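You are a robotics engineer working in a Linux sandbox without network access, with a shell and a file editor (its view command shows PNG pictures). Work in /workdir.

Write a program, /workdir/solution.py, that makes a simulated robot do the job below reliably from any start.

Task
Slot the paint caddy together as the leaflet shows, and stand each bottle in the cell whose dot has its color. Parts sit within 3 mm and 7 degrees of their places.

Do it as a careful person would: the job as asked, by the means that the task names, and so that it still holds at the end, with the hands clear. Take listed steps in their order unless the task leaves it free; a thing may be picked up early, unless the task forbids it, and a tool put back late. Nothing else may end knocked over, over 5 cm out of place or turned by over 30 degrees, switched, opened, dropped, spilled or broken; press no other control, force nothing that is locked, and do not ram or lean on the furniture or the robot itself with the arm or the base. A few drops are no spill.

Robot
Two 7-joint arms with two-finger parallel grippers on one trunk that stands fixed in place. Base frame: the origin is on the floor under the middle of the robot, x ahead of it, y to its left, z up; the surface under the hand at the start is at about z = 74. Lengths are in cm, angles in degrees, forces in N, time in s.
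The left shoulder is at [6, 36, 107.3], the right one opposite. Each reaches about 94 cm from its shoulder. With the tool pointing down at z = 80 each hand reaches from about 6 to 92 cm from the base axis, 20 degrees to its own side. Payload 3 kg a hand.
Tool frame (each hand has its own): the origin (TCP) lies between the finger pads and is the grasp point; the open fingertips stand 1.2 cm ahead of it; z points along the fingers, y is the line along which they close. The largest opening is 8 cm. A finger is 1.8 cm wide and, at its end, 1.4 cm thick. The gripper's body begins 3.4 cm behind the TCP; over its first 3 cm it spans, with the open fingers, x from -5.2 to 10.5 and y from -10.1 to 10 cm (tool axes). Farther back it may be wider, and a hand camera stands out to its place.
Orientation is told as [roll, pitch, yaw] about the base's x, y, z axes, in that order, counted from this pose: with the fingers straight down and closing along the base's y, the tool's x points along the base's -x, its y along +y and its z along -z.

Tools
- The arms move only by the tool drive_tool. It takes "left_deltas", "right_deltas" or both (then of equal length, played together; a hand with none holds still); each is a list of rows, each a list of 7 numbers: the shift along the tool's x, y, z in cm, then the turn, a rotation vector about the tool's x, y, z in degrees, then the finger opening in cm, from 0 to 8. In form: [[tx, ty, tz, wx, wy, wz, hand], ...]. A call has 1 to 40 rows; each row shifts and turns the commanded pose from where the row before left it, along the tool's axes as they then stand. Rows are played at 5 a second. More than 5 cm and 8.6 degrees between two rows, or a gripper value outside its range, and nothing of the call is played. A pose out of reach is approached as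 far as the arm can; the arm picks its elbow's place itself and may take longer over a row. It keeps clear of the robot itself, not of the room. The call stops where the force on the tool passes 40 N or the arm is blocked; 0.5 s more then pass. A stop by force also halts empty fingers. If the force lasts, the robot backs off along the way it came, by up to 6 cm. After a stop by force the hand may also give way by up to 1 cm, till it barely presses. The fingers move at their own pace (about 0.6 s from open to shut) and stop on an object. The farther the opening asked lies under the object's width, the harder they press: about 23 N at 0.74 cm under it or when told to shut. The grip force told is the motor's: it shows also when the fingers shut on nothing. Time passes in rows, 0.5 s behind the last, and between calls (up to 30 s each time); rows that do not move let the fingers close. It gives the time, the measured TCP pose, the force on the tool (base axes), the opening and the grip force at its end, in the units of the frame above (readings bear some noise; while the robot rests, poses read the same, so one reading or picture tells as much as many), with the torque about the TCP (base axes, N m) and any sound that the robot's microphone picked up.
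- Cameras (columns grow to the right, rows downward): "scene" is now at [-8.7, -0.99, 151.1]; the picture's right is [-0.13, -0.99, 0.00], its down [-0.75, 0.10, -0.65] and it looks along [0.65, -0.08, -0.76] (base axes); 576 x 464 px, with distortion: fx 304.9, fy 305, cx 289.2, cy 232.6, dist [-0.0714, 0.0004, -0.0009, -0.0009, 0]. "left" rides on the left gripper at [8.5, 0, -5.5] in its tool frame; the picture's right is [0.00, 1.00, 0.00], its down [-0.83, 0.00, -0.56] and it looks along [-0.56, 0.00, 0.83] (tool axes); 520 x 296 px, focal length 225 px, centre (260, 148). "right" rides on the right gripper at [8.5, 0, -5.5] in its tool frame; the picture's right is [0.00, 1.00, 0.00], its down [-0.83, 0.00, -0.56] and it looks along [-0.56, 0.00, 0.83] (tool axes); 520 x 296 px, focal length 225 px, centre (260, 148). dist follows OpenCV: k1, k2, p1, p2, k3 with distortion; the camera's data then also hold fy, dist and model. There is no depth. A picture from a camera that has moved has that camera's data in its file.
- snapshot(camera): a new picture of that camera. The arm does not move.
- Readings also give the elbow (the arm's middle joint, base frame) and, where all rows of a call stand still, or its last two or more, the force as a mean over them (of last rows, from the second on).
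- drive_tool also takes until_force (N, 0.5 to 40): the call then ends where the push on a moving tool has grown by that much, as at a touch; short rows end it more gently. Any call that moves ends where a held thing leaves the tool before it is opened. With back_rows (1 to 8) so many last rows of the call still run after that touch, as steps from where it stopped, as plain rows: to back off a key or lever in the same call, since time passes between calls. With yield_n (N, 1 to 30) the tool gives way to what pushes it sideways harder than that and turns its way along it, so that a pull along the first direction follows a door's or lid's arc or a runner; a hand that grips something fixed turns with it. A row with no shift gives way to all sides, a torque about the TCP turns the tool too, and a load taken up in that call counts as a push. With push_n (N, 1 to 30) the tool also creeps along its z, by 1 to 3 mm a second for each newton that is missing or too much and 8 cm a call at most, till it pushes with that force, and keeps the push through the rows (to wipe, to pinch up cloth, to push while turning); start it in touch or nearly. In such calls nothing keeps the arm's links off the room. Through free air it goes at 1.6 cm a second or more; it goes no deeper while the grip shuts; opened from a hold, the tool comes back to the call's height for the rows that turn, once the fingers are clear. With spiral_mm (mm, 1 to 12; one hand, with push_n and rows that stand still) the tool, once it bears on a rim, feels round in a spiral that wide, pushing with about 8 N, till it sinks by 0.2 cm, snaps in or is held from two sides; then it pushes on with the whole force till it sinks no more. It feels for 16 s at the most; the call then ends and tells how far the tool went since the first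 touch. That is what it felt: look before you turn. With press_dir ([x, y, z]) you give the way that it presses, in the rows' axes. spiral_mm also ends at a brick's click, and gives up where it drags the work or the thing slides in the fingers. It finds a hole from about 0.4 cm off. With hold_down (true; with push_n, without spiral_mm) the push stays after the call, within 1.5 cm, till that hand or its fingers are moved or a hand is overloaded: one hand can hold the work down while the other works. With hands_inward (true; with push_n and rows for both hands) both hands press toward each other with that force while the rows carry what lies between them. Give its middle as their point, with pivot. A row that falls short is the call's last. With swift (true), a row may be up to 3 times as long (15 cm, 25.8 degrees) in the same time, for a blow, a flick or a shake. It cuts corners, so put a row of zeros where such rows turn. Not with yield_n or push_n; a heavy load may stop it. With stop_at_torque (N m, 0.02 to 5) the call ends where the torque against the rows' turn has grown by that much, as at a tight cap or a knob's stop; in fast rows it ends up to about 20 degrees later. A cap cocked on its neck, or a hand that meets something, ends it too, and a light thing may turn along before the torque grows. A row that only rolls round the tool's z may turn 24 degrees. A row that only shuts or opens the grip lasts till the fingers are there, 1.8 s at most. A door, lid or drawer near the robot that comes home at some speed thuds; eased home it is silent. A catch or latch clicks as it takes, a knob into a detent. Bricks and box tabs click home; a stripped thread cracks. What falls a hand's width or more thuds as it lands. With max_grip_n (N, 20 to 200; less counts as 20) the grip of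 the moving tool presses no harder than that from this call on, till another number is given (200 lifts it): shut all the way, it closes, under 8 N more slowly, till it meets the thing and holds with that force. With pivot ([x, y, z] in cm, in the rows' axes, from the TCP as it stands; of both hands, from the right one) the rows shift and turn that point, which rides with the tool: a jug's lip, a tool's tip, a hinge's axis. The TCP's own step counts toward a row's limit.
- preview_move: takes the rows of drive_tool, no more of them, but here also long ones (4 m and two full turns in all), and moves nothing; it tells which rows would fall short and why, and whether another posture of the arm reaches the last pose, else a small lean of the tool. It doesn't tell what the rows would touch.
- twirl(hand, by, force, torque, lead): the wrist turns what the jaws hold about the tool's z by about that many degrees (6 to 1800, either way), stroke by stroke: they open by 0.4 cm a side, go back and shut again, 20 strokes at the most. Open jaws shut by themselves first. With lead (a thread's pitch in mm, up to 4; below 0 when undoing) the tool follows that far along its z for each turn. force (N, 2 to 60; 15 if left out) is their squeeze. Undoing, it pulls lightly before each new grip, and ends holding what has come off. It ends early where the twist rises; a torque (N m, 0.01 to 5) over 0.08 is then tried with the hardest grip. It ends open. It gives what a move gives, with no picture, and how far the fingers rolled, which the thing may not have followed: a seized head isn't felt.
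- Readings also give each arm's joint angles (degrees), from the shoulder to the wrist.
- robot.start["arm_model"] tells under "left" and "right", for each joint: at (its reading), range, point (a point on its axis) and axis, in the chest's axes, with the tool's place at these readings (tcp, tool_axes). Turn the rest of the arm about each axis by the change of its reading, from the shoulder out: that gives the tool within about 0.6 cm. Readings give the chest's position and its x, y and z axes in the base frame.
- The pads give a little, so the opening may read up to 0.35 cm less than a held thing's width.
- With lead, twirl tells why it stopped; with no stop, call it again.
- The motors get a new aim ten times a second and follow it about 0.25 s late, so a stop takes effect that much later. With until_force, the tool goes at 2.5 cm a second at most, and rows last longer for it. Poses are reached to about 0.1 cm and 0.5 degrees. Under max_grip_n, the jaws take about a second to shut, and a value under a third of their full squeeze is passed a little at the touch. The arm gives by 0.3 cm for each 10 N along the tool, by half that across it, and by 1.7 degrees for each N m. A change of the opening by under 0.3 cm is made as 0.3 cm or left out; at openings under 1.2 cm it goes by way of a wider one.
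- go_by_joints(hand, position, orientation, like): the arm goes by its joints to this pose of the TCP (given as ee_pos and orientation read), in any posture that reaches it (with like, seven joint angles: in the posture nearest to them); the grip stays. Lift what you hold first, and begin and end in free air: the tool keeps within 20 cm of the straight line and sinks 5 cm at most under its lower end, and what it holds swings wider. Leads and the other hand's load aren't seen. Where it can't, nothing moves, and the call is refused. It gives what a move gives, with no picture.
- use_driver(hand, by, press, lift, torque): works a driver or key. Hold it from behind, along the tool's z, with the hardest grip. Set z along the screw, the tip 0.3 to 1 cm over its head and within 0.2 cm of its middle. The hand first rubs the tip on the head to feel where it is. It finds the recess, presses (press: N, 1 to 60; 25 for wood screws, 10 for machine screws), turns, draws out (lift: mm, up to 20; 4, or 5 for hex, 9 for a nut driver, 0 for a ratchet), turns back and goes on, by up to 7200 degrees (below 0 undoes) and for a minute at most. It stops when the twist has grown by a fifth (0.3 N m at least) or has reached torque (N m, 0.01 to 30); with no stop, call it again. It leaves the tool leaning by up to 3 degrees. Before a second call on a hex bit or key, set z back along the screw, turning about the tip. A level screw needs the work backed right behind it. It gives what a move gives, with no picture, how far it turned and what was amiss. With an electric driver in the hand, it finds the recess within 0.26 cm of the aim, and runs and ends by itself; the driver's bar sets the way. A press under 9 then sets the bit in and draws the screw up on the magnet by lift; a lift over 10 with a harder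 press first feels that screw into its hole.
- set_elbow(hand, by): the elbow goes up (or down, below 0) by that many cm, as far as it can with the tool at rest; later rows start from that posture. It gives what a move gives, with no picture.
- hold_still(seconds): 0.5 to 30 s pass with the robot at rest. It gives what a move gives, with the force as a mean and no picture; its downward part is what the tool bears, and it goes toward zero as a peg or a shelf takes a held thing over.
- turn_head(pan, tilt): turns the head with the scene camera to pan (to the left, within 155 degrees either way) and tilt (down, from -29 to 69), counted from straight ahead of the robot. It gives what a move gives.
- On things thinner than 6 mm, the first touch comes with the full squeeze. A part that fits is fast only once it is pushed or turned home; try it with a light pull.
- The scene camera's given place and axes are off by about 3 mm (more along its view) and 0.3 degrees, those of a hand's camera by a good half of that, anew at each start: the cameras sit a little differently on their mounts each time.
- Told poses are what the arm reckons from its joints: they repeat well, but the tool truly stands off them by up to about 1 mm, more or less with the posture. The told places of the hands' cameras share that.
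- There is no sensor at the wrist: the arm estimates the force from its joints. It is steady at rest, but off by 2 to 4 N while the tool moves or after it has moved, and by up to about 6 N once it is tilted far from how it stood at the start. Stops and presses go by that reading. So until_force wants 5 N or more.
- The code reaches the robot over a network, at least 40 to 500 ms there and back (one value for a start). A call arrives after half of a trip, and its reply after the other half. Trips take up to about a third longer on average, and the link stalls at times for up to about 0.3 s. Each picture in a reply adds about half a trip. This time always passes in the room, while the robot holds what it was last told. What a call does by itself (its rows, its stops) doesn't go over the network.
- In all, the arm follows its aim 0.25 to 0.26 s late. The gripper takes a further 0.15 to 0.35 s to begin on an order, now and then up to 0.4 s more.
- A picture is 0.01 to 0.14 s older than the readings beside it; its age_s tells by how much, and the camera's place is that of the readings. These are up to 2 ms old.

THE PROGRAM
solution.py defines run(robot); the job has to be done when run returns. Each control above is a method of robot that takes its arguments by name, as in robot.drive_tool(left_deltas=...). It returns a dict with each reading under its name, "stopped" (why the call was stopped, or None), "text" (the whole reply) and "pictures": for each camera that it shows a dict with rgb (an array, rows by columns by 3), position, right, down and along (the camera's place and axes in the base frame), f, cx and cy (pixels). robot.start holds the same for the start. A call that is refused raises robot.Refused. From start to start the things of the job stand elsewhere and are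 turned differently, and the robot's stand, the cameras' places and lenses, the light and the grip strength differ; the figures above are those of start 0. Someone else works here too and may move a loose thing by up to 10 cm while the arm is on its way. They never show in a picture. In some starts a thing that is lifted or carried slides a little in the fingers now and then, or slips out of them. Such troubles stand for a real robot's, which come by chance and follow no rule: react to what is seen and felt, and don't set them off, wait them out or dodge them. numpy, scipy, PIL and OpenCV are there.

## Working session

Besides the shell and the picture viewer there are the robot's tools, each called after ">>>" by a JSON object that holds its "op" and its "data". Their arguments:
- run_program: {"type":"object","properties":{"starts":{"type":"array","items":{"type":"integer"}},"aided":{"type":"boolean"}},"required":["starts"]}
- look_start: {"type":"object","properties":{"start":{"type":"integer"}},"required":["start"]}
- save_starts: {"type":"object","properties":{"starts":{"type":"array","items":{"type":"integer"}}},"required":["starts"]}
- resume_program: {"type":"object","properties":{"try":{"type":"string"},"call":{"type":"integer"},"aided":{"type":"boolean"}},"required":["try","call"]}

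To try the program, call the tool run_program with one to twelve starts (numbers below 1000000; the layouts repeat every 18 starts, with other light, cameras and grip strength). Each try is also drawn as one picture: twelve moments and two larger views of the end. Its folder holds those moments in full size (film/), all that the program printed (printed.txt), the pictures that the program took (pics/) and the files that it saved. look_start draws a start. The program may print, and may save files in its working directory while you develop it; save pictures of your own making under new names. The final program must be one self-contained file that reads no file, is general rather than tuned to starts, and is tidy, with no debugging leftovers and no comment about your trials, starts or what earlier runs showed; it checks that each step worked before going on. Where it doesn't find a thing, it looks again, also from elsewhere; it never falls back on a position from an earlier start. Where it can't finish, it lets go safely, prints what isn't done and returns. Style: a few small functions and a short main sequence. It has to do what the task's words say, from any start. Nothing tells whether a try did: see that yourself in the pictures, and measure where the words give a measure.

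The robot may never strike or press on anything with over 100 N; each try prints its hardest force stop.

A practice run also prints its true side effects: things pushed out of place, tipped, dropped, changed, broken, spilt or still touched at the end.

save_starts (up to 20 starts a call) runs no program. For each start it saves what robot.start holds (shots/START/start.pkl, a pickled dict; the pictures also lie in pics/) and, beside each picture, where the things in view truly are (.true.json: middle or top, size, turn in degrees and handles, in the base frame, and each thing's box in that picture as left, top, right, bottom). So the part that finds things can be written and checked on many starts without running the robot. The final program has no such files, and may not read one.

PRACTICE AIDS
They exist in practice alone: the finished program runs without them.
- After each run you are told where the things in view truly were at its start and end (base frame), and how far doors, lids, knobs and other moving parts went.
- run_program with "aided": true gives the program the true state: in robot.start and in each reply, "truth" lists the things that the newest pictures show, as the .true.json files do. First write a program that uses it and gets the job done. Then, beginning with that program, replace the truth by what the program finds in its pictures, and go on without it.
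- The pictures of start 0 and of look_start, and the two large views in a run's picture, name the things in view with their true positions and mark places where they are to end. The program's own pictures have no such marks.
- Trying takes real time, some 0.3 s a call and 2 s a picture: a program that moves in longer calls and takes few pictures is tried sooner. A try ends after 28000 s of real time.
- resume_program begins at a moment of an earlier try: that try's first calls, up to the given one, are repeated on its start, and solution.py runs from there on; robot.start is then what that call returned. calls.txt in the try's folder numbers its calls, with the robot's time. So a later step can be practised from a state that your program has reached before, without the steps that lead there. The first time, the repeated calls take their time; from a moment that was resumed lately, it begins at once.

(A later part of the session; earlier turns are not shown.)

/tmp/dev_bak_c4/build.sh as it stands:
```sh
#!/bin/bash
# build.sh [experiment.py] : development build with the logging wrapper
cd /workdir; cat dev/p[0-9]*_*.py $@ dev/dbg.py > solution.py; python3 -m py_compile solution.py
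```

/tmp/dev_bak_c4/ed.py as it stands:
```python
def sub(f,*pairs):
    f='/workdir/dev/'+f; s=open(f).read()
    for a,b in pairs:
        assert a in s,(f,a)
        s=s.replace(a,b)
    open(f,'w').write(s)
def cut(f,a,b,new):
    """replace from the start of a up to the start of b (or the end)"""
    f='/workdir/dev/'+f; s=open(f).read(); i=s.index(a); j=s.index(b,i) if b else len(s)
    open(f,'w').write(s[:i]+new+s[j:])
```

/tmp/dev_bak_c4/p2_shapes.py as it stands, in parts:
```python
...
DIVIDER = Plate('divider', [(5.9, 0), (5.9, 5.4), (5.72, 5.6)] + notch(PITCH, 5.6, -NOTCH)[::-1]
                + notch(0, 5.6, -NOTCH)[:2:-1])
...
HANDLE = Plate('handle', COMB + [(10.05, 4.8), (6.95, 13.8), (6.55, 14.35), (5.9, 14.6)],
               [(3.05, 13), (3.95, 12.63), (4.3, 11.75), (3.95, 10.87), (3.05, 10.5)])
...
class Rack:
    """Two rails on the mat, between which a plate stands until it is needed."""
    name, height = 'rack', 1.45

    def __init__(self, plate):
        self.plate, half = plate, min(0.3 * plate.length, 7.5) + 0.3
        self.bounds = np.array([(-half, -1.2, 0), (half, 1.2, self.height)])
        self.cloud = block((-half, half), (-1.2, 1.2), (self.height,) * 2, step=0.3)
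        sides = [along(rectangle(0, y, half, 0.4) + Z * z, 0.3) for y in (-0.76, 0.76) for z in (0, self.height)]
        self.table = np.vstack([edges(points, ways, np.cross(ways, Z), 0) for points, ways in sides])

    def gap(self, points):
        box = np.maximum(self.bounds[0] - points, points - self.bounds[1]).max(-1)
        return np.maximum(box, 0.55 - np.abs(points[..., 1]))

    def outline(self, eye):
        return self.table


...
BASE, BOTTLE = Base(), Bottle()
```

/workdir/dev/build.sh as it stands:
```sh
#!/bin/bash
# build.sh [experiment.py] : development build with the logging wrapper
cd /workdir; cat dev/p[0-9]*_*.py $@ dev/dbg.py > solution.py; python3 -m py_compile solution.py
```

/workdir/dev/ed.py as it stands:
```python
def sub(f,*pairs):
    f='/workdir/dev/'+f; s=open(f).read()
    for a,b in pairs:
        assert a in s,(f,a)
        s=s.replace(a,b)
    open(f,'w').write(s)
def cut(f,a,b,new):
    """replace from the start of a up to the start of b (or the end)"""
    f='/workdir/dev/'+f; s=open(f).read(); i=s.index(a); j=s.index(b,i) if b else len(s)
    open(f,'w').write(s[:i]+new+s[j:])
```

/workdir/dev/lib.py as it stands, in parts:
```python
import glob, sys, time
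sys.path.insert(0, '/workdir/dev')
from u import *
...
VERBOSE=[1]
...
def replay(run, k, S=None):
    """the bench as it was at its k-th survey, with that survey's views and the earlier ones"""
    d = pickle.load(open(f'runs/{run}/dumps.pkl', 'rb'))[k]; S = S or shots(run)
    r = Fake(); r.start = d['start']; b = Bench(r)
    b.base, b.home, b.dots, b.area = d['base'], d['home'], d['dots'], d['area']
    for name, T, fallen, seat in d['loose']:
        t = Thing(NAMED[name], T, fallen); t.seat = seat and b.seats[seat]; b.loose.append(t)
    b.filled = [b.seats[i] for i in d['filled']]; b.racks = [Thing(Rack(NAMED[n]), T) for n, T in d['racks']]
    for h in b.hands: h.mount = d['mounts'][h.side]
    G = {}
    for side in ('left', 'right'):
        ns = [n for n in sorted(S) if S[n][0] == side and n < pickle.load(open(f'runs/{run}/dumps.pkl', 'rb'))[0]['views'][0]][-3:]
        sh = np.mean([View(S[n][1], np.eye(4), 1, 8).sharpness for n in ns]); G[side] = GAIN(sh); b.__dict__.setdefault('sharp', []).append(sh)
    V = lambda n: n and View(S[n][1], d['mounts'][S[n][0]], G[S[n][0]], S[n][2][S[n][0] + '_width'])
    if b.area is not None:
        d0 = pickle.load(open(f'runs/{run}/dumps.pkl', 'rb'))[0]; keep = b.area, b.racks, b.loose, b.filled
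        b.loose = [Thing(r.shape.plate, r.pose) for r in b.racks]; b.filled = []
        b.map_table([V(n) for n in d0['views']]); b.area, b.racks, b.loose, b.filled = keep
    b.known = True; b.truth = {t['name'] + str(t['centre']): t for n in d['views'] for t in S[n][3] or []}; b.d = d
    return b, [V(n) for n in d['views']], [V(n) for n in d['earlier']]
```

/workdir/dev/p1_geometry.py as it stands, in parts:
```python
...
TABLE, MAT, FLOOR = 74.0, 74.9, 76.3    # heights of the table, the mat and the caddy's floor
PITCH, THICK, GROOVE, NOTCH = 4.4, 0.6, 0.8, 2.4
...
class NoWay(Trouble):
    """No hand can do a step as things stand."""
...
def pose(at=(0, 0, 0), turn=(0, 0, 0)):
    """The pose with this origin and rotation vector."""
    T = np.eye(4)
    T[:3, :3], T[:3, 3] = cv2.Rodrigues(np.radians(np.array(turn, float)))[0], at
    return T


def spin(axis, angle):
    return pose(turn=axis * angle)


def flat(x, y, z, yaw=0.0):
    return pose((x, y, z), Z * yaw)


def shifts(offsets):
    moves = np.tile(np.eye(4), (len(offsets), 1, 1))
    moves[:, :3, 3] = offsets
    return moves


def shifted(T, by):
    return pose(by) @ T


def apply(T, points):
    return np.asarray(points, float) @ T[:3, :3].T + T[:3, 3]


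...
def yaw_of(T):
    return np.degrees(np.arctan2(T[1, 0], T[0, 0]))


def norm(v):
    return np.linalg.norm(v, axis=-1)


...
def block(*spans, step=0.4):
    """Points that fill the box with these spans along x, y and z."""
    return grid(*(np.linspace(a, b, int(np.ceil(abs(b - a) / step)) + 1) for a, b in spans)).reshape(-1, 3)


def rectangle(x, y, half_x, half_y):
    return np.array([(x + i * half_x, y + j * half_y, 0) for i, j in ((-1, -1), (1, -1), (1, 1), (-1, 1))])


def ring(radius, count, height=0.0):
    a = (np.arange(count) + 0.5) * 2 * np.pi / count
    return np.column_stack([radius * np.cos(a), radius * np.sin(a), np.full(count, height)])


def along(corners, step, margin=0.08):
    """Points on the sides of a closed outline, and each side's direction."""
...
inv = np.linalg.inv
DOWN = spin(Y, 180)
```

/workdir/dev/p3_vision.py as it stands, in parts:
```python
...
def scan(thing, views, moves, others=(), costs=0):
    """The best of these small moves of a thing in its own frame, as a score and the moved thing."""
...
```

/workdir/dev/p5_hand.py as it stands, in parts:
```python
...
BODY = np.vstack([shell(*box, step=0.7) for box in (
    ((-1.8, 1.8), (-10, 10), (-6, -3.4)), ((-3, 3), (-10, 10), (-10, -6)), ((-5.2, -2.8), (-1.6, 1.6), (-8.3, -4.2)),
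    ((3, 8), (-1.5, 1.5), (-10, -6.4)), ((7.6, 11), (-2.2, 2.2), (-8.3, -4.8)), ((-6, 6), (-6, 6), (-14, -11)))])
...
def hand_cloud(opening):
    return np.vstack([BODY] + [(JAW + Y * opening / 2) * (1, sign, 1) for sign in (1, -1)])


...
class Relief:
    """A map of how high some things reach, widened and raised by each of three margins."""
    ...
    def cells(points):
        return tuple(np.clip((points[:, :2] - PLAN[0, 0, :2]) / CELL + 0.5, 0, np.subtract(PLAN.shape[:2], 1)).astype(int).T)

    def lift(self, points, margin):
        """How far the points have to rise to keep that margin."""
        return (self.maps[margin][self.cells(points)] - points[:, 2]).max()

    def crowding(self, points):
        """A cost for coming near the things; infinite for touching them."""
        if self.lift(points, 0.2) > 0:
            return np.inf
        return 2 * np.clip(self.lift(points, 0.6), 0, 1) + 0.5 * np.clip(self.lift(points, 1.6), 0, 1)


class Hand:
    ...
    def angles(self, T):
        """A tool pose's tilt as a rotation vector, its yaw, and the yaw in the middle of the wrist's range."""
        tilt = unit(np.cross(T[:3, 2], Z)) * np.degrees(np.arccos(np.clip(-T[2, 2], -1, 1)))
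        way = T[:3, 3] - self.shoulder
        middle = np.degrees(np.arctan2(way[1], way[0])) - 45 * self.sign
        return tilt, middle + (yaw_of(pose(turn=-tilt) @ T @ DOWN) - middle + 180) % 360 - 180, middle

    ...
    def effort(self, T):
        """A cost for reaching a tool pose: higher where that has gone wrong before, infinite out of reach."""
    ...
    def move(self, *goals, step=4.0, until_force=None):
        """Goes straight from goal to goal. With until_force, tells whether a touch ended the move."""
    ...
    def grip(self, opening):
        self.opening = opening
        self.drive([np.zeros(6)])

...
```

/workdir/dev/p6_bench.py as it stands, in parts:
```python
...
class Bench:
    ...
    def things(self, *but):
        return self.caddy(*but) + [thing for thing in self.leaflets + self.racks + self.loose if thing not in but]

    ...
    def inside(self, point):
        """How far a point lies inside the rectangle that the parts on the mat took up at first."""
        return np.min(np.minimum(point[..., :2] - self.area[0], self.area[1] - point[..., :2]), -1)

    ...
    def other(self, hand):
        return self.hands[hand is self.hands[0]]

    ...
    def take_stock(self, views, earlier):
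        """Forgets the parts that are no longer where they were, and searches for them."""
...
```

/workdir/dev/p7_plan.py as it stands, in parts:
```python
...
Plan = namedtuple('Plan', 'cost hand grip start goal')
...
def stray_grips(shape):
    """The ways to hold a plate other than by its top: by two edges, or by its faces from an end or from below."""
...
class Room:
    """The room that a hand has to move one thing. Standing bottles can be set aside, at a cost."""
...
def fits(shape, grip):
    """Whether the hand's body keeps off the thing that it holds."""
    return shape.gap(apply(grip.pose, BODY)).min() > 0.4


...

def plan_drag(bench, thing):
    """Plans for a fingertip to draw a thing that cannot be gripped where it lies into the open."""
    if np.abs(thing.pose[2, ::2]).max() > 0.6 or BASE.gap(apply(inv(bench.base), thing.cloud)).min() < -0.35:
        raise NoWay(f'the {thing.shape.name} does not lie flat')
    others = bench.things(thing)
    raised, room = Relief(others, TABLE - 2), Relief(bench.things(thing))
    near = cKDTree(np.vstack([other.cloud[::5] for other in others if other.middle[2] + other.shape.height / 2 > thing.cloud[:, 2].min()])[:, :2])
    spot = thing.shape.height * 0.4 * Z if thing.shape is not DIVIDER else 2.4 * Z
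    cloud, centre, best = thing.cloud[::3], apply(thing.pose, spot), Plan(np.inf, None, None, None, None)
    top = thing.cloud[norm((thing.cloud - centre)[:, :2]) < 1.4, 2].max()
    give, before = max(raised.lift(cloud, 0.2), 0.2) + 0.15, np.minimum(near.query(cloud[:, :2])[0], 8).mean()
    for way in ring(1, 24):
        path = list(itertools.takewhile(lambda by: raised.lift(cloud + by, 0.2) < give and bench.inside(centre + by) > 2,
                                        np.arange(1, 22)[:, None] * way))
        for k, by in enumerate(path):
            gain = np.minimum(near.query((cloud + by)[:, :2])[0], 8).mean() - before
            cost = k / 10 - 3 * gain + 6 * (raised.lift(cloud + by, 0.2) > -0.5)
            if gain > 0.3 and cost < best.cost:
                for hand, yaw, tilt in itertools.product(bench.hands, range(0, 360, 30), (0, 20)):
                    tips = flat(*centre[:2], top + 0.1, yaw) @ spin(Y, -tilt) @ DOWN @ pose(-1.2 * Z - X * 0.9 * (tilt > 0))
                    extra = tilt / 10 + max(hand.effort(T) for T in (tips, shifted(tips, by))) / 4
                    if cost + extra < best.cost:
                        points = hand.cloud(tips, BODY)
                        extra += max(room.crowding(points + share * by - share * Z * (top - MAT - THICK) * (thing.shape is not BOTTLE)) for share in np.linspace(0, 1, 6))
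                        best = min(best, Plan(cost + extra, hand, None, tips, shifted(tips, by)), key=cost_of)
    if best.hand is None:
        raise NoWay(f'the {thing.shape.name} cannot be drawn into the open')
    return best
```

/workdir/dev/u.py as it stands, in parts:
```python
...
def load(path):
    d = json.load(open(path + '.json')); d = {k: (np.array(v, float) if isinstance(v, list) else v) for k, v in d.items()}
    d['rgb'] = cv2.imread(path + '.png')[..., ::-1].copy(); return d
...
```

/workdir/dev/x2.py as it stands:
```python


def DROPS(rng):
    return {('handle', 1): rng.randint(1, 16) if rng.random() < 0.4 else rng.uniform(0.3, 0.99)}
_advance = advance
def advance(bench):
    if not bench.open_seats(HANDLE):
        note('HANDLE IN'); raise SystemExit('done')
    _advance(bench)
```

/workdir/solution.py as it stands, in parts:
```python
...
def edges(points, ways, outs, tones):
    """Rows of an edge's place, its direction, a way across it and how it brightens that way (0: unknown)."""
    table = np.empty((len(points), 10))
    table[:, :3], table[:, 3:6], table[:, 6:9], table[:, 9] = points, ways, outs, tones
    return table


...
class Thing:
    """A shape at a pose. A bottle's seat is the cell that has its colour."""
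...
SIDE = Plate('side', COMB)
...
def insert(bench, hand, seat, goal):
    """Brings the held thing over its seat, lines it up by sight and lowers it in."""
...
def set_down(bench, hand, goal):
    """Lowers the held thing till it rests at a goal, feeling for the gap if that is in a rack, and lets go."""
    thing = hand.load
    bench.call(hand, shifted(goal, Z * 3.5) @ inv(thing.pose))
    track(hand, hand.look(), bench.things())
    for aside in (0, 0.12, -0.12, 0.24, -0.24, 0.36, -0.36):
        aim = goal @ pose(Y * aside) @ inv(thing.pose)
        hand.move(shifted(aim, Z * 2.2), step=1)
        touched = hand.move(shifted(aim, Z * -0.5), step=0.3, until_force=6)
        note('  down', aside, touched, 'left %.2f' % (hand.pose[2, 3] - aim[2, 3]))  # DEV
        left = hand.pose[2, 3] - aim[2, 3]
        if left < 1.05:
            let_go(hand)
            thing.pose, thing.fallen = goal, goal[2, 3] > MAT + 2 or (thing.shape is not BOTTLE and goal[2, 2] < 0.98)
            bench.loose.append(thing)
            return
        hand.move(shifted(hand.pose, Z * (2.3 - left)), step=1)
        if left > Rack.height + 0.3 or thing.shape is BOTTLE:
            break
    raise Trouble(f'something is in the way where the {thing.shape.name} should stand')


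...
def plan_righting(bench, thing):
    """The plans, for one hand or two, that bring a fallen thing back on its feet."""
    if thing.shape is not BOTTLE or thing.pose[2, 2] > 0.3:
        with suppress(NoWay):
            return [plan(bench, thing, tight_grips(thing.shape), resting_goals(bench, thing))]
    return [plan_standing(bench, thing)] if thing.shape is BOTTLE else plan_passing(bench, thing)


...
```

```bash
cd /workdir; grep -E "down|grip \[|  track" runs/025_start120/notes.txt | sed -n '/^\[260/,$p' | cut -c1-150 | head -40; awk '$1>=263 && $1<=267' runs/025_start120/moves.txt | cut -c1-330; echo; grep -h "  down" runs/02[345]_*/notes.txt | awk '{print $5,$7}' | sort | awk '{printf "%s:%s ", $1, $2}' | fold -w 200
```

```text
[260 638]   grip [ 0.28 -0.1  -0.14 -0.52  0.18 -0.02] 0.57 err [-0.12 -0.22 -0.08] tilt 0
[263 645]   track [0.08 0.  ] [-0.    0.02 -0.01  0.03 -0.25 -0.03] 0.57 0.65 err [-0.17 -0.24 -0.1 ] tilt 1
[265 650]   down 0 True left 1.86
[271 662]   track [0. 0.] [-0.01  0.01 -0.01 -0.   -0.14 -0.03] 0.58 0.69 err [-0.11 -0.28 -0.02] tilt 1
[273 667]   down 0 False left -0.50
[306 738] TAKE handle FALLEN [ 3.17 -0.47 12.12] left cost 5.1 grip [  0.   0.  14.   0. -24.   0.] 0.6 pick [-24.   0.   0. -90.] put [-24.  -0.   0.
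[316 766]   grip [ 0.15 -0.02 -0.05 -0.29  0.03  0.03] 0.57 err [-0.07 -0.01  0.03] tilt 0
[319 773]   track [0.08 0.  ] [ 0.   -0.   -0.07  0.03 -0.04 -0.13] 0.48 0.67 err [-0.11 -0.06 -0.06] tilt 0
[321 777]   down 0 True left 1.92
[327 789]   track [0.08 0.  ] [-0.   -0.01 -0.07  0.01 -0.05 -0.13] 0.46 0.64 err [-0.05 -0.04 -0.02] tilt 0
[329 795]   down 0 True left -0.11
[362 865] TAKE handle FALLEN [3.18 0.   9.69] left cost 5.5 grip [-4.  0. 14.  0. -0.  0.] 0.6 pick [  0.   0.  -0. -90.] put [ -0.  -0.   0. -90.] 74
[373 914]   grip [ 0.    0.01 -0.1  -0.13  0.04  0.04] 0.55 err [-0.    0.05  0.09] tilt 0
[376 922]   track [0.32 0.  ] [ 0.01  0.01 -0.32  0.02  0.1   0.03] 0.70 0.82 err [-0.09 -0.04 -0.29] tilt 0
[378 926]   down 0 True left 1.71
[381 931]   down 0.12 True left 1.77
[387 943]   track [0.24 0.  ] [ 0.01  0.   -0.25 -0.01 -0.06  0.01] 0.44 0.61 err [ 0.01  0.01 -0.16] tilt 0
[389 949]   down 0 False left -0.50
[422 1018] TAKE handle FALLEN [ 3.24 -0.07  9.65] left cost 5.6 grip [ -4.   0.  14.   0. -24.   0.] 0.6 pick [-24.   0.   0. -90.] put [-24.  -0.   0
[433 1047]   grip [ 0.09 -0.03 -0.06 -0.27 -0.07 -0.07] 0.57 err [-0.09  0.08 -0.01] tilt 0
[436 1055]   track [0.08 0.  ] [ 0.   -0.02 -0.03 -0.02  0.23 -0.15] 0.70 0.85 err [-0.17 -0.01 -0.07] tilt 1
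[438 1059]   down 0 True left 1.97
[444 1071]   track [0. 0.] [ 0.   -0.   -0.   -0.01  0.04 -0.06] 0.55 0.71 err [-0.06  0.06  0.05] tilt 1
[446 1077]   down 0 True left -0.03
[479 1146] TAKE handle FALLEN [ 3.29 -0.04  9.67] right cost 5.8 grip [ -4.   0.  14.   0. -12.   0.] 0.6 pick [12.  0. -0. 90.] put [12.  0. -0. 90.]
[488 1170]   grip [ 0.1  -0.01 -0.16  0.09  0.15 -0.01] 0.57 err [ 0.01  0.09 -0.04] tilt 0
[491 1178]   track [0.32 0.  ] [-0.   -0.01 -0.29 -0.04  0.09 -0.  ] 0.47 0.51 err [ 0.01  0.1  -0.3 ] tilt 0
[493 1184]   down 0 False left -0.50
[526 1256] TAKE handle  [13.07 -3.01  5.95] right cost 5.0 grip [ -4.   0.  14.   0. -12.   0.] 0.6 pick [12.  0. -0. 90.] put [12.  0. -0. 90.] 76.3
[533 1276]   grip [ 0.   -0.01 -0.05  0.09 -0.    0.02] 0.57 err [-0.01  0.02 -0.01] tilt 0
[537 1286]   track [0.32 0.  ] [-0.    0.   -0.28 -0.    0.14  0.  ] 0.59 0.73 err [ 0.02  0.09 -0.31] tilt 1
[539 1289]   track [0.32 0.  ] [ 0.    0.   -0.28 -0.    0.12  0.01] 0.59 0.72 err [ 0.04  0.04 -0.32] tilt 1
264 648.0 drive l [77.34, 2.33, 91.09] [0.6, -11.8, -90.0] F [-0.8, -2.0, -0.1] w 0.57 43.1 E [ 34  25 120] q 22 52 3 64 10 59 -72  
265 650.0 drive l [77.35, 2.32, 90.71] [0.6, -11.8, -90.0] F [-1.6, -2.1, 0.8] w 0.57 43.1 E [ 34  25 120] q 22 53 3 63 10 59 -72 {'until_force': 6} stopped in row 4 (left hand): the force on the tool changed by as much as was asked; the commanded pose now lies on the row's line, as far along as the tool got
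266 651.6 drive l [77.32, 2.3, 91.1] [0.6, -11.8, -90.0] F [-0.5, -1.7, -2.0] w 0.57 43.1 E [ 34  25 120] q 21 52 3 64 10 59 -72  
267 652.8 drive r [41.05, -40.19, 108.02] [0.1, 0.2, 0.1] F [-0.2, 0.9, -0.9] w 8.01 0.1 E [ -6 -34 138] q -8 -36 1 151 0 65 -7  

False:-0.50 False:-0.50 False:-0.50 False:-0.50 False:-0.50 False:-0.50 False:-0.50 True:-0.00 True:-0.00 True:-0.01 True:-0.01 True:-0.02 True:-0.02 True:-0.02 True:-0.02 True:-0.02 True:-0.02 True:-
0.02 True:-0.03 True:-0.03 True:-0.04 True:-0.05 True:-0.06 True:-0.07 True:-0.08 True:-0.09 True:-0.10 True:-0.10 True:-0.10 True:-0.10 True:-0.11 True:-0.11 True:-0.11 True:-0.14 True:-0.14 True:-0.
16 True:0.01 True:0.01 True:0.01 True:0.01 True:0.01 True:0.01 True:0.01 True:0.02 True:0.02 True:0.02 True:0.03 True:0.04 True:0.04 True:0.04 True:0.04 True:0.04 True:0.05 True:0.05 True:0.05 True:0.
05 True:0.06 True:0.06 True:0.06 True:0.06 True:0.06 True:0.07 True:0.07 True:0.07 True:0.07 True:0.07 True:0.07 True:0.08 True:0.09 True:0.09 True:0.09 True:0.09 True:0.09 True:0.09 True:0.09 True:0.
10 True:0.10 True:0.10 True:0.10 True:0.11 True:0.11 True:0.11 True:0.11 True:0.11 True:0.12 True:0.12 True:0.12 True:0.12 True:0.12 True:0.12 True:0.12 True:0.13 True:0.14 True:0.14 True:0.14 True:0.
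14 True:0.14 True:0.14 True:0.14 True:0.15 True:0.15 True:0.15 True:0.16 True:0.17 True:0.17 True:0.17 True:0.17 True:0.17 True:0.17 True:0.17 True:0.18 True:0.18 True:0.18 True:0.18 True:0.18 True:0.
18 True:0.19 True:0.19 True:0.19 True:0.19 True:0.19 True:0.20 True:0.21 True:0.23 True:0.23 True:0.23 True:0.23 True:0.24 True:0.24 True:0.28 True:0.32 True:0.36 True:0.65 True:1.71 True:1.77 True:1.
86 True:1.87 True:1.88 True:1.92 True:1.96 True:1.97 True:2.00 True:2.01 True:2.48 
```

```bash
cd /workdir; cat > dev/t_rack.py <<'E'
import sys; sys.path.insert(0,'/workdir/dev')
from lib import *
VERBOSE[0]=0
class Top:
    name,height='t',0
    def __init__(s,half,w,c):
        sides=[along(rectangle(0,y,half,w),0.3) for y in (-c,c)]
        s.table=np.vstack([edges(p,ways,np.cross(ways,Z),0) for p,ways in sides]); s.bounds=np.array([(-1,-1,-9),(1,1,-8.)])
    def gap(s,p): return np.full(p.shape[:-1],9.)
    def outline(s,eye): return s.table
for run in sys.argv[1:]:
    b,V,E=replay(run,-1); b.take_stock(V,E)
    for r in b.racks:
        half=r.shape.bounds[1,0]; R=[]
        for h in np.arange(1.2,2.4,0.05):
            sc,t=scan(Thing(Top(half,0.4,0.76),shifted(r.pose,Z*h)),V,shifts(block((0,0),(-0.2,0.2),(0,0),step=0.05)),b.things(*b.racks))
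            R.append((sc,h,(inv(r.pose)@t.pose)[1,3]))
        print(run,r.shape.plate.name,'%.2f h %.2f dy %.2f'%max(R))
E
python3 dev/t_rack.py 025_start121 024_start111
```

```text
025_start121 handle 0.91 h 1.75 dy 0.10
025_start121 divider 0.67 h 1.35 dy 0.05
025_start121 divider 0.70 h 1.40 dy 0.00
025_start121 divider 0.71 h 1.35 dy -0.05
025_start121 divider 0.70 h 1.25 dy 0.00
025_start121 divider 0.68 h 1.55 dy -0.05
025_start121 divider 0.67 h 1.25 dy 0.05
025_start121 side 0.86 h 1.30 dy 0.05
025_start121 side 0.82 h 1.35 dy 0.00
024_start111 handle 0.92 h 1.75 dy 0.15
024_start111 divider 0.67 h 1.35 dy 0.05
024_start111 divider 0.68 h 1.30 dy 0.00
024_start111 divider 0.71 h 1.25 dy 0.00
024_start111 divider 0.67 h 1.35 dy -0.00
024_start111 divider 0.68 h 1.25 dy 0.05
024_start111 divider 0.65 h 1.35 dy -0.05
024_start111 side 0.85 h 1.25 dy 0.05
024_start111 side 0.81 h 1.25 dy 0.00
```

```bash
cd /workdir; python3 - <<'E'
import sys; sys.path.insert(0,'dev')
from ed import *
sub('p2_shapes.py',("""    name, height = 'rack', 1.45
""","""    name = 'rack'
"""),("""        self.plate, half = plate, min(0.3 * plate.length, 7.5) + 0.3
""","""        self.plate, self.height, half = plate, 2.0 if plate is HANDLE else 1.45, min(0.3 * plate.length, 7.5) + 0.3
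"""))
sub('p8_steps.py',("hand.move(shifted(aim, Z * 2.2), step=1)","hand.move(shifted(aim, Z * 2.7), step=1)"),
 ("Z * (2.3 - left)","Z * (2.8 - left)"),("left > Rack.height + 0.3","left > 2.35"),("shifted(goal, Z * 3.5) @ inv(thing.pose)","shifted(goal, Z * 4) @ inv(thing.pose)"))
cut('p7_plan.py','def plan_drag(bench, thing):',None,'''def drags(bench, thing, centre):
    """The shifts, with costs, that take a lying thing to where it can be gripped, or at least further into the open."""
    others, cloud = bench.things(thing), thing.cloud[::3]
    raised, fixed = Relief(others, TABLE - 2), Room(bench, thing).fixed
    near = cKDTree(np.vstack([other.cloud[::5, :2] for other in others if other.cloud[:, 2].max() > cloud[:, 2].min() + 0.2]))
    grips = [] if thing.shape is BOTTLE else [grip for grip in stray_grips(thing.shape) if fits(thing.shape, grip)]
    hands = [apply(T, hand_cloud(grip.width + grip.slack)[::2]) for grip in grips for T in [thing.pose @ grip.pose]
             if T[2, 2] < -0.5 and min(hand.effort(T) for hand in bench.hands) < np.inf]
    give, before = max(raised.lift(cloud, 0.2), 0.2) + 0.15, np.minimum(near.query(cloud[:, :2])[0], 8).mean()
    for way in ring(1, 24) @ spin(Z, 7.5 - yaw_of(bench.base))[:3, :3]:
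        free = 0
        for length, by in enumerate(np.outer(range(1, 22), way), 1):
            if raised.lift(cloud + by, 0.2) > give or bench.inside(centre + by) < min(2, bench.inside(centre) - 0.5):
                break
            free = min(free + 1, 3) if any(fixed.lift(points + by, 0.2) < 0 for points in hands) else 0
            gain = np.minimum(near.query((cloud + by)[:, :2])[0], 8).mean() - before
            if free or gain > 0.3:
                yield length / 10 - 3 * gain - 4 * free + 6 * (raised.lift(cloud + by, 0.2) > -0.5), by


def plan_drag(bench, thing):
    """Plans for a fingertip to draw a thing that cannot be gripped where it lies into the open."""
    if np.abs(thing.pose[2, ::2]).max() > 0.6 or BASE.gap(apply(inv(bench.base), thing.cloud)).min() < -0.35:
        raise NoWay(f'the {thing.shape.name} does not lie flat')
    room, best = Relief(bench.things(thing)), Plan(np.inf, None, None, None, None)
    centre = apply(thing.pose, Z * thing.shape.height * 0.42)
    top = thing.cloud[norm((thing.cloud - centre)[:, :2]) < 1.4, 2].max()
    sink = Z * (top - MAT - THICK) * (thing.shape is DIVIDER)
    for cost, by in sorted(drags(bench, thing, centre), key=cost_of):
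        for hand, yaw, tilt in itertools.product(bench.hands, range(0, 360, 30), (0, 20)):
            tips = flat(*centre[:2], top + 0.1, yaw) @ spin(Y, -tilt) @ DOWN @ pose(-1.2 * Z - X * 0.9 * (tilt > 0))
            extra = tilt / 10 + max(hand.effort(T) for T in (tips, shifted(tips, by))) / 4 if cost < best.cost else np.inf
            if cost + extra < best.cost:
                points = hand.cloud(tips, BODY)
                extra += max(room.crowding(points + share * (by - sink)) for share in np.linspace(0, 1, 6))
                best = min(best, Plan(cost + extra, hand, None, tips, shifted(tips, by)), key=cost_of)
    if best.hand is None:
        raise NoWay(f'the {thing.shape.name} cannot be drawn into the open')
    return best
''')
E
cat > dev/t_drag.py <<'E'
import sys; sys.path.insert(0,'/workdir/dev')
from lib import *
VERBOSE[0]=0
for a in sys.argv[1:]:
    run,n=a.split(':'); D=pickle.load(open(f'runs/{run}/dumps.pkl','rb')); k=max(i for i,d in enumerate(D) if d['n']<int(n))
    b,V,E=replay(run,k); b.take_stock(V,E)
    for th in b.loose:
        if th.fallen and not th.upright:
            t=time.time(); c=apply(th.pose, Z * th.shape.height * 0.42)
            L=sorted(drags(b,th,c),key=cost_of); print(a,th.shape.name,(th.middle-b.home).round(1),len(L),[('%.1f'%c,by[:2].round(1).tolist()) for c,by in L[:4]],'%.1fs'%(time.time()-t))
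            try: w=plan_drag(b,th)
            except NoWay as e: print('   ',e); continue
            by=(w.goal-w.start)[:3,3]; print('   ',w.hand.side,'%.1f'%w.cost,by,np.hstack(w.hand.angles(w.start)[:2]).round())
            th.pose=shifted(th.pose,by)
            try: P=plan_righting(b,th); print('    then',[(p.hand.side,round(p.cost,1)) for p in P])
            except NoWay as e: print('    then',e)
E
python3 dev/t_drag.py 025_start127:391 025_start128:329 025_start129:259 024_start117:531 024_start110:394 024_start110:429
```

```text
025_start127:391 handle [13.8 -1.7  1.1] 54 [('-7.9', [1.5, -2.6]), ('-7.8', [-0.1, 21.0]), ('-7.6', [-0.1, 20.0]), ('-7.4', [-0.1, 19.0])] 0.3s
    right -3.1 [ 1.31 -4.82  0.  ] [20. -0.  0. 90.]
    then [('right', np.float64(11.8)), ('left', np.float64(5.6))]
025_start128:329 handle [14.9 -1.9  1.4] 36 [('-17.8', [-0.1, 21.0]), ('-17.3', [-0.1, 20.0]), ('-16.8', [-0.1, 19.0]), ('-16.2', [-0.1, 18.0])] 0.2s
    left -16.6 [-0.13 21.    0.  ] [ -0.  -0.   0. -60.]
    then [('left', np.float64(6.3)), ('right', np.float64(3.8))]
025_start129:259 handle [13.2 -0.7  0.9] 155 [('-8.2', [-0.0, 21.0]), ('-8.1', [-0.0, 20.0]), ('-7.9', [-0.0, 19.0]), ('-7.7', [-0.0, 18.0])] 0.8s
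    right -4.6 [ 0.01 -4.    0.  ] [ 0. -0.  0.  0.]
    then [('right', np.float64(12.1)), ('left', np.float64(5.5))]
024_start117:531 handle [14.7 -1.3  1. ] 49 [('-7.0', [-0.1, 21.0]), ('-6.9', [-0.1, 20.0]), ('-6.8', [-0.1, 19.0]), ('-6.7', [-0.1, 18.0])] 0.2s
    right -4.8 [ 0.01 -3.    0.  ] [ 0. -0.  0.  0.]
    then [('right', np.float64(12.1)), ('left', np.float64(6.1))]
024_start110:394 divider [ 5.  13.5  0.1] 15 [('-11.1', [6.0, 0.0]), ('-9.9', [5.0, 0.0]), ('-9.8', [-20.0, -0.0]), ('-8.4', [-19.0, -0.0])] 0.3s
    left -10.8 [6.   0.01 0.  ] [ -0.   0.   0. -90.]
    then [('left', np.float64(6.1)), ('right', np.float64(3.4))]
024_start110:429 divider [ 6.9 13.7 -0.1] 4 [('-9.0', [2.9, -0.8]), ('-3.8', [1.9, -0.5]), ('1.2', [1.0, -0.3]), ('1.3', [1.0, -0.0])] 0.1s
    left -8.6 [ 2.89 -0.79  0.  ] [ -0.   0.   0. -90.]
    then no hand can pick the fallen divider up
```

```bash
cd /workdir; python3 - <<'E'
import sys; sys.path.insert(0,'dev')
from ed import *
sub('p7_plan.py',("""                yield length / 10 - 3 * gain - 4 * free + 6 * (raised.lift(cloud + by, 0.2) > -0.5), by
""","""                cost = length / 2 - 10 - 4 * free if free else length / 10 - 3 * gain
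                yield cost + 6 * (raised.lift(cloud + by, 0.2) > -0.5), by
"""))
E
python3 dev/t_drag.py 025_start127:391 025_start128:329 025_start129:259 024_start117:531 024_start110:394; grep -h DRAG runs/02[123]_*/notes.txt /dev/null -H | cut -c1-150
```

```text
025_start127:391 handle [13.8 -1.7  1.1] 54 [('-14.5', [0.0, -3.0]), ('-14.5', [0.8, -2.9]), ('-14.5', [1.5, -2.6]), ('-14.0', [0.0, -4.0])] 0.3s
    right -10.4 [ 0.79 -2.89  0.  ] [20. -0.  0. 90.]
    then [('right', np.float64(11.8)), ('left', np.float64(5.5))]
025_start128:329 handle [14.9 -1.9  1.4] 36 [('-14.5', [0.0, -3.0]), ('-14.0', [0.0, -4.0]), ('-13.5', [-0.0, 5.0]), ('-13.5', [0.0, -5.0])] 0.2s
    right -14.1 [ 0.02 -3.    0.  ] [ 0. -0.  0.  0.]
    then [('right', np.float64(3.8)), ('left', np.float64(2.9))]
025_start129:259 handle [13.2 -0.7  0.9] 155 [('-14.0', [-3.5, -2.0]), ('-14.0', [-2.8, -2.8]), ('-14.0', [-2.0, -3.5]), ('-14.0', [-1.0, -3.9])] 0.9s
    right -12.8 [-1.99 -3.47  0.  ] [ 0. -0.  0.  0.]
    then [('right', np.float64(12.1)), ('left', np.float64(5.5))]
024_start117:531 handle [14.7 -1.3  1. ] 49 [('-14.5', [-0.0, 3.0]), ('-14.5', [-0.8, 2.9]), ('-14.5', [-0.8, -2.9]), ('-14.5', [0.0, -3.0])] 0.2s
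    right -13.6 [-0.76 -2.9   0.  ] [ 0. -0.  0.  0.]
    then [('right', np.float64(10.0)), ('left', np.float64(6.1))]
024_start110:394 divider [ 5.  13.5  0.1] 15 [('-13.5', [5.0, 0.0]), ('-13.0', [6.0, 0.0]), ('-10.0', [4.0, 0.0]), ('-9.8', [-20.0, -0.0])] 0.3s
    left -13.2 [5. 0. 0.] [ -0.   0.   0. -90.]
    then [('left', np.float64(6.1)), ('right', np.float64(3.4))]
runs/021_start104/notes.txt:[397 754] DRAG side [ 2.19 18.58  0.31] by [-17.85  -2.35   0.  ] left [ -0.  -0.   0. -60.]
runs/023_start106/notes.txt:[245 526] DRAG divider [ 7.6  15.61 -0.12] by [ 3.7  -1.53  0.  ] left [ -0.  -0.   0. -60.]
runs/023_start111/notes.txt:[194 404] DRAG divider [ 5.41 14.25 -0.07] by [-18.48  -7.65   0.  ] left [ -0.   0.   0. -90.]
runs/023_start111/notes.txt:[812 1691] DRAG handle [12.05 -1.12  0.82] by [-0.65  4.96  0.  ] right [ 0. -0.  0.  0.]
runs/023_start112/notes.txt:[176 404] DRAG divider [-4.76 15.8  -0.2 ] by [-9.52 -7.31  0.  ] left [ -0.  -0.   0. -60.]
```

```bash
cd /workdir; python3 - <<'E'
import sys; sys.path.insert(0,'dev')
from ed import *
sub('p5_hand.py',('''    def lift(self, points, margin):
        """How far the points have to rise to keep that margin."""
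        return (self.maps[margin][self.cells(points)] - points[:, 2]).max()
''','''    def depths(self, points, margin):
        """How far each point has to rise to keep that margin."""
        return self.maps[margin][self.cells(points)] - points[:, 2]

    def lift(self, points, margin):
        return self.depths(points, margin).max()
'''))
cut('p7_plan.py','    give, before = max(raised.lift','def plan_drag','''
    def rubbing(by):
        return np.sum(raised.depths(cloud + by, 0.2) > 0.4)

    def openness(by):
        return np.minimum(near.query((cloud + by)[:, :2])[0], 8).mean()

    for way in ring(1, 24) @ spin(Z, 7.5 - yaw_of(bench.base))[:3, :3]:
        free = rubs = 0
        for length, by in enumerate(np.outer(range(1, 22), way), 1):
            if rubbing(by) > 1.5 * rubbing(0) or bench.inside(centre + by) < min(2, bench.inside(centre) - 0.5):
                break
            free = min(free + 1, 3) if any(fixed.lift(points + by, 0.2) < 0 for points in hands) else 0
            gain, rubs = openness(by) - openness(0), rubs + rubbing(by)
            if free or gain > 0.3:
                cost = length / 2 - 10 - 4 * free if free else length / 10 - 3 * gain
                yield cost + rubs / 20 + 6 * (raised.lift(cloud + by, 0.2) > -0.5), by


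''')
E
python3 dev/t_drag.py 025_start127:391 025_start128:329 025_start129:259 024_start117:531 024_start110:394 021_start104:397 023_start106:245 023_start111:194 023_start112:176
```

```text
025_start127:391 handle [13.8 -1.7  1.1] 54 [('-14.5', [0.0, -3.0]), ('-14.5', [0.8, -2.9]), ('-14.5', [1.5, -2.6]), ('-14.0', [0.0, -4.0])] 0.6s
    right -10.4 [ 0.79 -2.89  0.  ] [20. -0.  0. 90.]
    then [('right', np.float64(11.8)), ('left', np.float64(5.5))]
025_start128:329 handle [14.9 -1.9  1.4] 36 [('-14.5', [0.0, -3.0]), ('-14.0', [0.0, -4.0]), ('-13.5', [-0.0, 5.0]), ('-13.5', [0.0, -5.0])] 0.3s
    right -14.1 [ 0.02 -3.    0.  ] [ 0. -0.  0.  0.]
    then [('right', np.float64(3.8)), ('left', np.float64(2.9))]
025_start129:259 handle [13.2 -0.7  0.9] 26 [('-9.0', [0.0, -4.0]), ('-7.1', [0.0, -5.0]), ('-6.0', [0.0, -3.0]), ('-5.9', [-0.0, 5.0])] 0.3s
    right -7.8 [ 0.01 -4.    0.  ] [ 0. -0.  0.  0.]
    then [('right', np.float64(12.1)), ('left', np.float64(5.5))]
024_start117:531 handle [14.7 -1.3  1. ] 49 [('-14.5', [-0.0, 3.0]), ('-14.5', [-0.8, 2.9]), ('-14.5', [-0.8, -2.9]), ('-14.5', [0.0, -3.0])] 0.3s
    right -13.6 [-0.76 -2.9   0.  ] [ 0. -0.  0.  0.]
    then [('right', np.float64(10.0)), ('left', np.float64(6.1))]
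024_start110:394 divider [ 5.  13.5  0.1] 15 [('-13.5', [5.0, 0.0]), ('-13.0', [6.0, 0.0]), ('-10.0', [4.0, 0.0]), ('-9.8', [-20.0, -0.0])] 0.3s
    left -13.2 [5. 0. 0.] [ -0.   0.   0. -90.]
    then [('left', np.float64(6.1)), ('right', np.float64(3.4))]
021_start104:397 side [ 2.1 18.4  0.2] 193 [('-14.5', [3.0, 0.0]), ('-14.5', [2.9, 0.8]), ('-14.5', [2.6, 1.5]), ('-14.5', [2.1, 2.1])] 0.8s
    left -14.2 [-0.02  3.    0.  ] [ -0.   0.   0. -90.]
    then [('left', np.float64(5.3)), ('right', np.float64(9.4))]
023_start106:245 divider [ 7.9 15.5 -0. ] 9 [('-10.9', [2.0, 0.0]), ('-7.4', [1.0, 0.0]), ('-7.4', [1.0, -0.3]), ('-7.2', [1.0, 0.3])] 0.1s
    left -10.3 [2. 0. 0.] [ -0.  -0.   0. -60.]
    then no hand can pick the fallen divider up
023_start111:194 divider [ 5.4 14.3  0.1] 3 [('5.4', [5.8, -1.6]), ('5.9', [4.8, -1.3]), ('6.3', [3.9, -1.0])] 0.2s
    left 7.8 [ 3.86 -1.04  0.  ] [ -0.  -0.   0. -60.]
    then no hand can pick the fallen divider up
```

```bash
cd /workdir; python3 dev/t_drag.py 021_start104:398 023_start106:246 023_start111:195 023_start112:177 024_start110:429; grep -E "DRAG|dragged|TROUBLE|FALLEN|CLEAR|found" runs/023_start111/notes.txt runs/023_start112/notes.txt runs/023_start106/notes.txt -h | cut -c1-170 | awk -F'[[ ]' '$2<330'
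```

```text
021_start104:398 side [ 2.1 18.4  0.2] 86 [('-14.5', [3.0, 0.0]), ('-14.5', [-3.0, -0.0]), ('-14.5', [-2.9, -0.8]), ('-14.5', [-2.6, -1.5])] 0.6s
    left -14.3 [-1.48 -2.61  0.  ] [ -0.  -0.   0. -60.]
    then [('right', np.float64(9.4)), ('left', np.float64(5.7))]
023_start106:246 divider [ 7.9 15.5 -0. ] 7 [('-10.9', [2.0, -0.0]), ('-7.4', [1.0, -0.0]), ('-7.4', [1.0, -0.3]), ('-5.9', [3.9, -1.0])] 0.1s
    right -10.5 [ 2. -0.  0.] [  0.   0.  -0. 150.]
    then no hand can pick the fallen divider up
023_start111:195 divider [ 5.4 14.4  0.1] 19 [('-14.4', [-3.0, 0.0]), ('-13.8', [-2.9, -0.8]), ('-13.3', [-4.0, 0.0]), ('-10.9', [-1.9, -0.5])] 0.2s
    left -13.9 [-3.  0.  0.] [ 0. -0.  0.  0.]
    then no hand can pick the fallen divider up
023_start112:177 divider [-4.7 15.9 -0.3] 34 [('-14.4', [-2.9, 0.8]), ('-12.9', [-3.9, 1.0]), ('-12.2', [-2.6, 1.5]), ('-11.9', [-3.0, -0.0])] 0.3s
    left -14.1 [-2.9   0.77  0.  ] [ -0.  -0.   0. -60.]
    then no hand can pick the fallen divider up
024_start110:429 divider [ 6.9 13.7 -0.1] 4 [('-14.5', [2.9, -0.8]), ('-11.0', [1.9, -0.5]), ('-7.5', [1.0, -0.0]), ('-7.5', [1.0, -0.3])] 0.1s
    left -14.2 [ 2.89 -0.79  0.  ] [ -0.   0.   0. -90.]
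    then no hand can pick the fallen divider up
[68 152] TROUBLE the divider slipped out of the fingers
[102 214]   found divider 0.64 [ 5.36 14.35  0.06] [-0.2  -0.9   0.39] [0.08 0.38 0.92] err [-0.02 -0.05  0.08] tilt 67
[102 214] CLEAR
[148 318] CLEAR
[194 404] DRAG divider [ 5.41 14.25 -0.07] by [-18.48  -7.65   0.  ] left [ -0.   0.   0. -90.]
[199 431]   dragged [ 0.34 -0.   -0.77] [3.9, 1.8, 5.1] None
[230 484]   found divider 0.60 [-12.02   7.38  -0.35] [-0.   -1.   -0.01] [-0.14 -0.01  0.99] err [0.   0.08 0.06] tilt 90
[230 484] TAKE divider FALLEN [-11.89   7.39  -0.46] left cost 4.0 grip [  2.   1.   3. -90.  -0.   0.] 5.6 pick [ 0. -8.  0. -0.] put [-46.  14.   0.  20.] 85.1
[143 338] TROUBLE the divider slipped out of the fingers
[176 404]   found divider 0.64 [-4.74 15.86 -0.31] [ 0.03 -0.94 -0.35] [ 0.01 -0.35  0.94] err [-0.03 -0.07  0.1 ] tilt 110
[176 404] DRAG divider [-4.76 15.8  -0.2 ] by [-9.52 -7.31  0.  ] left [ -0.  -0.   0. -60.]
[181 444]   dragged [ 0.08  0.03 -1.7 ] [2.0, 2.6, 8.2] None
[211 506]   found divider 0.64 [-12.4   10.6   -1.29] [ 0.2  -0.98 -0.02] [ 0.   -0.02  1.  ] err [-0.09 -0.02  0.03] tilt 90
[211 506] TAKE divider FALLEN [-11.5   13.98  -1.16] right cost 5.4 grip [ -5.   1.   3. -90.  -0.   0.] 5.6 pick [ 1.  0. -0. 11.] put [ 46.  14.  -0. 160.] 83.5
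[328 818] TROUBLE the side slipped out of the fingers
[123 278] TROUBLE the bottle slipped out of the fingers
[156 334]   found bottle 0.44 [ -3.87 -25.9    3.59] [ 0. -0.  1.] [0. 1. 0.] 
[166 383] TROUBLE the divider slipped out of the fingers
[199 435]   found divider 0.63 [ 7.86 15.53 -0.04] [0.32 0.92 0.22] [-0.02 -0.23  0.97] err [-0.05  0.04 -0.02] tilt 77
[199 435] CLEAR
[245 526] DRAG divider [ 7.6  15.61 -0.12] by [ 3.7  -1.53  0.  ] left [ -0.  -0.   0. -60.]
[250 543]   dragged [ 0.24 -0.17 -0.36] [-2.8, -0.7, 6.0] None
[280 592]   found divider 0.64 [11.37 14.02 -0.2 ] [0.35 0.92 0.19] [-0.02 -0.19  0.98] err [-0.05  0.03  0.02] tilt 80
[302 657] CLEAR
[315 686] TROUBLE the handle slipped out of the fingers
```

```bash
cd /workdir; python3 - <<'E'
import sys; sys.path.insert(0,'dev')
from ed import *
sub('p7_plan.py',("""    grips = [] if thing.shape is BOTTLE else [grip for grip in stray_grips(thing.shape) if fits(thing.shape, grip)]
""","""    grips = [grip for grip in stray_grips(thing.shape) if fits(thing.shape, grip)] if thing.shape in (SIDE, HANDLE) else []
"""),("""< np.inf]

    def rubbing(by):
        return np.sum(raised.depths(cloud + by, 0.2) > 0.4)
""","""< np.inf]
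    steps = raised.depths(cloud, 0.2)
    give = steps[steps < 1.8].max(initial=0.2) + 0.15

    def rubbing(by):
        return np.sum(raised.depths(cloud + by, 0.2) > give)
"""))
E
python3 dev/t_drag.py 025_start127:391 025_start128:329 025_start129:259 024_start117:531 021_start104:398 023_start106:246 023_start111:195 023_start112:177 024_start110:394 024_start110:429
```

```text
025_start127:391 handle [13.8 -1.7  1.1] 54 [('-14.5', [0.0, -3.0]), ('-14.5', [0.8, -2.9]), ('-14.5', [1.5, -2.6]), ('-14.0', [0.0, -4.0])] 0.6s
    right -10.4 [ 0.79 -2.89  0.  ] [20. -0.  0. 90.]
    then [('right', np.float64(11.8)), ('left', np.float64(5.5))]
025_start128:329 handle [14.9 -1.9  1.4] 36 [('-14.5', [0.0, -3.0]), ('-14.0', [0.0, -4.0]), ('-13.5', [-0.0, 5.0]), ('-13.5', [0.0, -5.0])] 0.3s
    right -14.1 [ 0.02 -3.    0.  ] [ 0. -0.  0.  0.]
    then [('right', np.float64(3.8)), ('left', np.float64(2.9))]
025_start129:259 handle [13.2 -0.7  0.9] 26 [('-9.0', [0.0, -4.0]), ('-7.1', [0.0, -5.0]), ('-6.0', [0.0, -3.0]), ('-5.9', [-0.0, 5.0])] 0.4s
    right -7.8 [ 0.01 -4.    0.  ] [ 0. -0.  0.  0.]
    then [('right', np.float64(12.1)), ('left', np.float64(5.5))]
024_start117:531 handle [14.7 -1.3  1. ] 49 [('-14.5', [-0.0, 3.0]), ('-14.5', [-0.8, 2.9]), ('-14.5', [-0.8, -2.9]), ('-14.5', [0.0, -3.0])] 0.3s
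    right -13.6 [-0.76 -2.9   0.  ] [ 0. -0.  0.  0.]
    then [('right', np.float64(10.0)), ('left', np.float64(6.1))]
021_start104:398 side [ 2.1 18.4  0.2] 86 [('-14.5', [3.0, 0.0]), ('-14.5', [-3.0, -0.0]), ('-14.5', [-2.9, -0.8]), ('-14.5', [-2.6, -1.5])] 0.5s
    left -14.3 [-1.48 -2.61  0.  ] [ -0.  -0.   0. -60.]
    then [('right', np.float64(9.4)), ('left', np.float64(5.7))]
023_start106:246 divider [ 7.9 15.5 -0. ] 10 [('3.7', [3.9, -1.0]), ('4.1', [3.5, -2.0]), ('4.4', [2.9, -0.8]), ('4.5', [3.0, -0.0])] 0.1s
    left 4.2 [ 3.86 -1.04  0.  ] [ -0.  -0.   0. -60.]
    then [('left', np.float64(6.6)), ('right', np.float64(3.1))]
023_start111:195 divider [ 5.4 14.4  0.1] 20 [('-3.3', [-18.4, -4.9]), ('-1.4', [-17.4, -4.6]), ('0.5', [-16.4, -4.4]), ('1.7', [-18.0, 0.0])] 0.2s
    left -2.8 [-18.36  -4.91   0.  ] [ -0.  -0.   0. -60.]
    then no hand can pick the fallen divider up
023_start112:177 divider [-4.7 15.9 -0.3] 63 [('-13.4', [-9.9, -9.9]), ('-12.5', [-9.5, -5.5]), ('-12.4', [-9.2, -9.2]), ('-11.3', [-8.5, -8.5])] 0.3s
    left -13.1 [-9.86 -9.94  0.  ] [ -0.  -0.   0. -60.]
    then [('left', np.float64(9.9)), ('right', np.float64(4.3))]
024_start110:394 divider [ 5.  13.5  0.1] 13 [('-9.8', [-20.0, -0.0]), ('-8.4', [-19.0, -0.0]), ('-6.8', [-18.0, -0.0]), ('0.9', [6.0, 0.0])] 0.1s
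    right -7.0 [-20.    -0.02   0.  ] [ 0. -0.  0. 60.]
    then no hand can pick the fallen divider up
024_start110:429 divider [ 6.9 13.7 -0.1] 2 [('3.0', [2.9, -0.8]), ('4.2', [1.9, -0.5])] 0.0s
    left 3.4 [ 2.89 -0.79  0.  ] [ -0.   0.   0. -90.]
    then no hand can pick the fallen divider up
```

```bash
cd /workdir; sed -i 's/rng.randint(1, 16) if rng.random() < 0.4 else rng.uniform(0.3, 0.99)/rng.randint(1, 16) if rng.random() < 0.4 else rng.uniform(0.3, 0.99)/' dev/x2.py; bash dev/build.sh dev/x2.py
```

```text
(no output)
```

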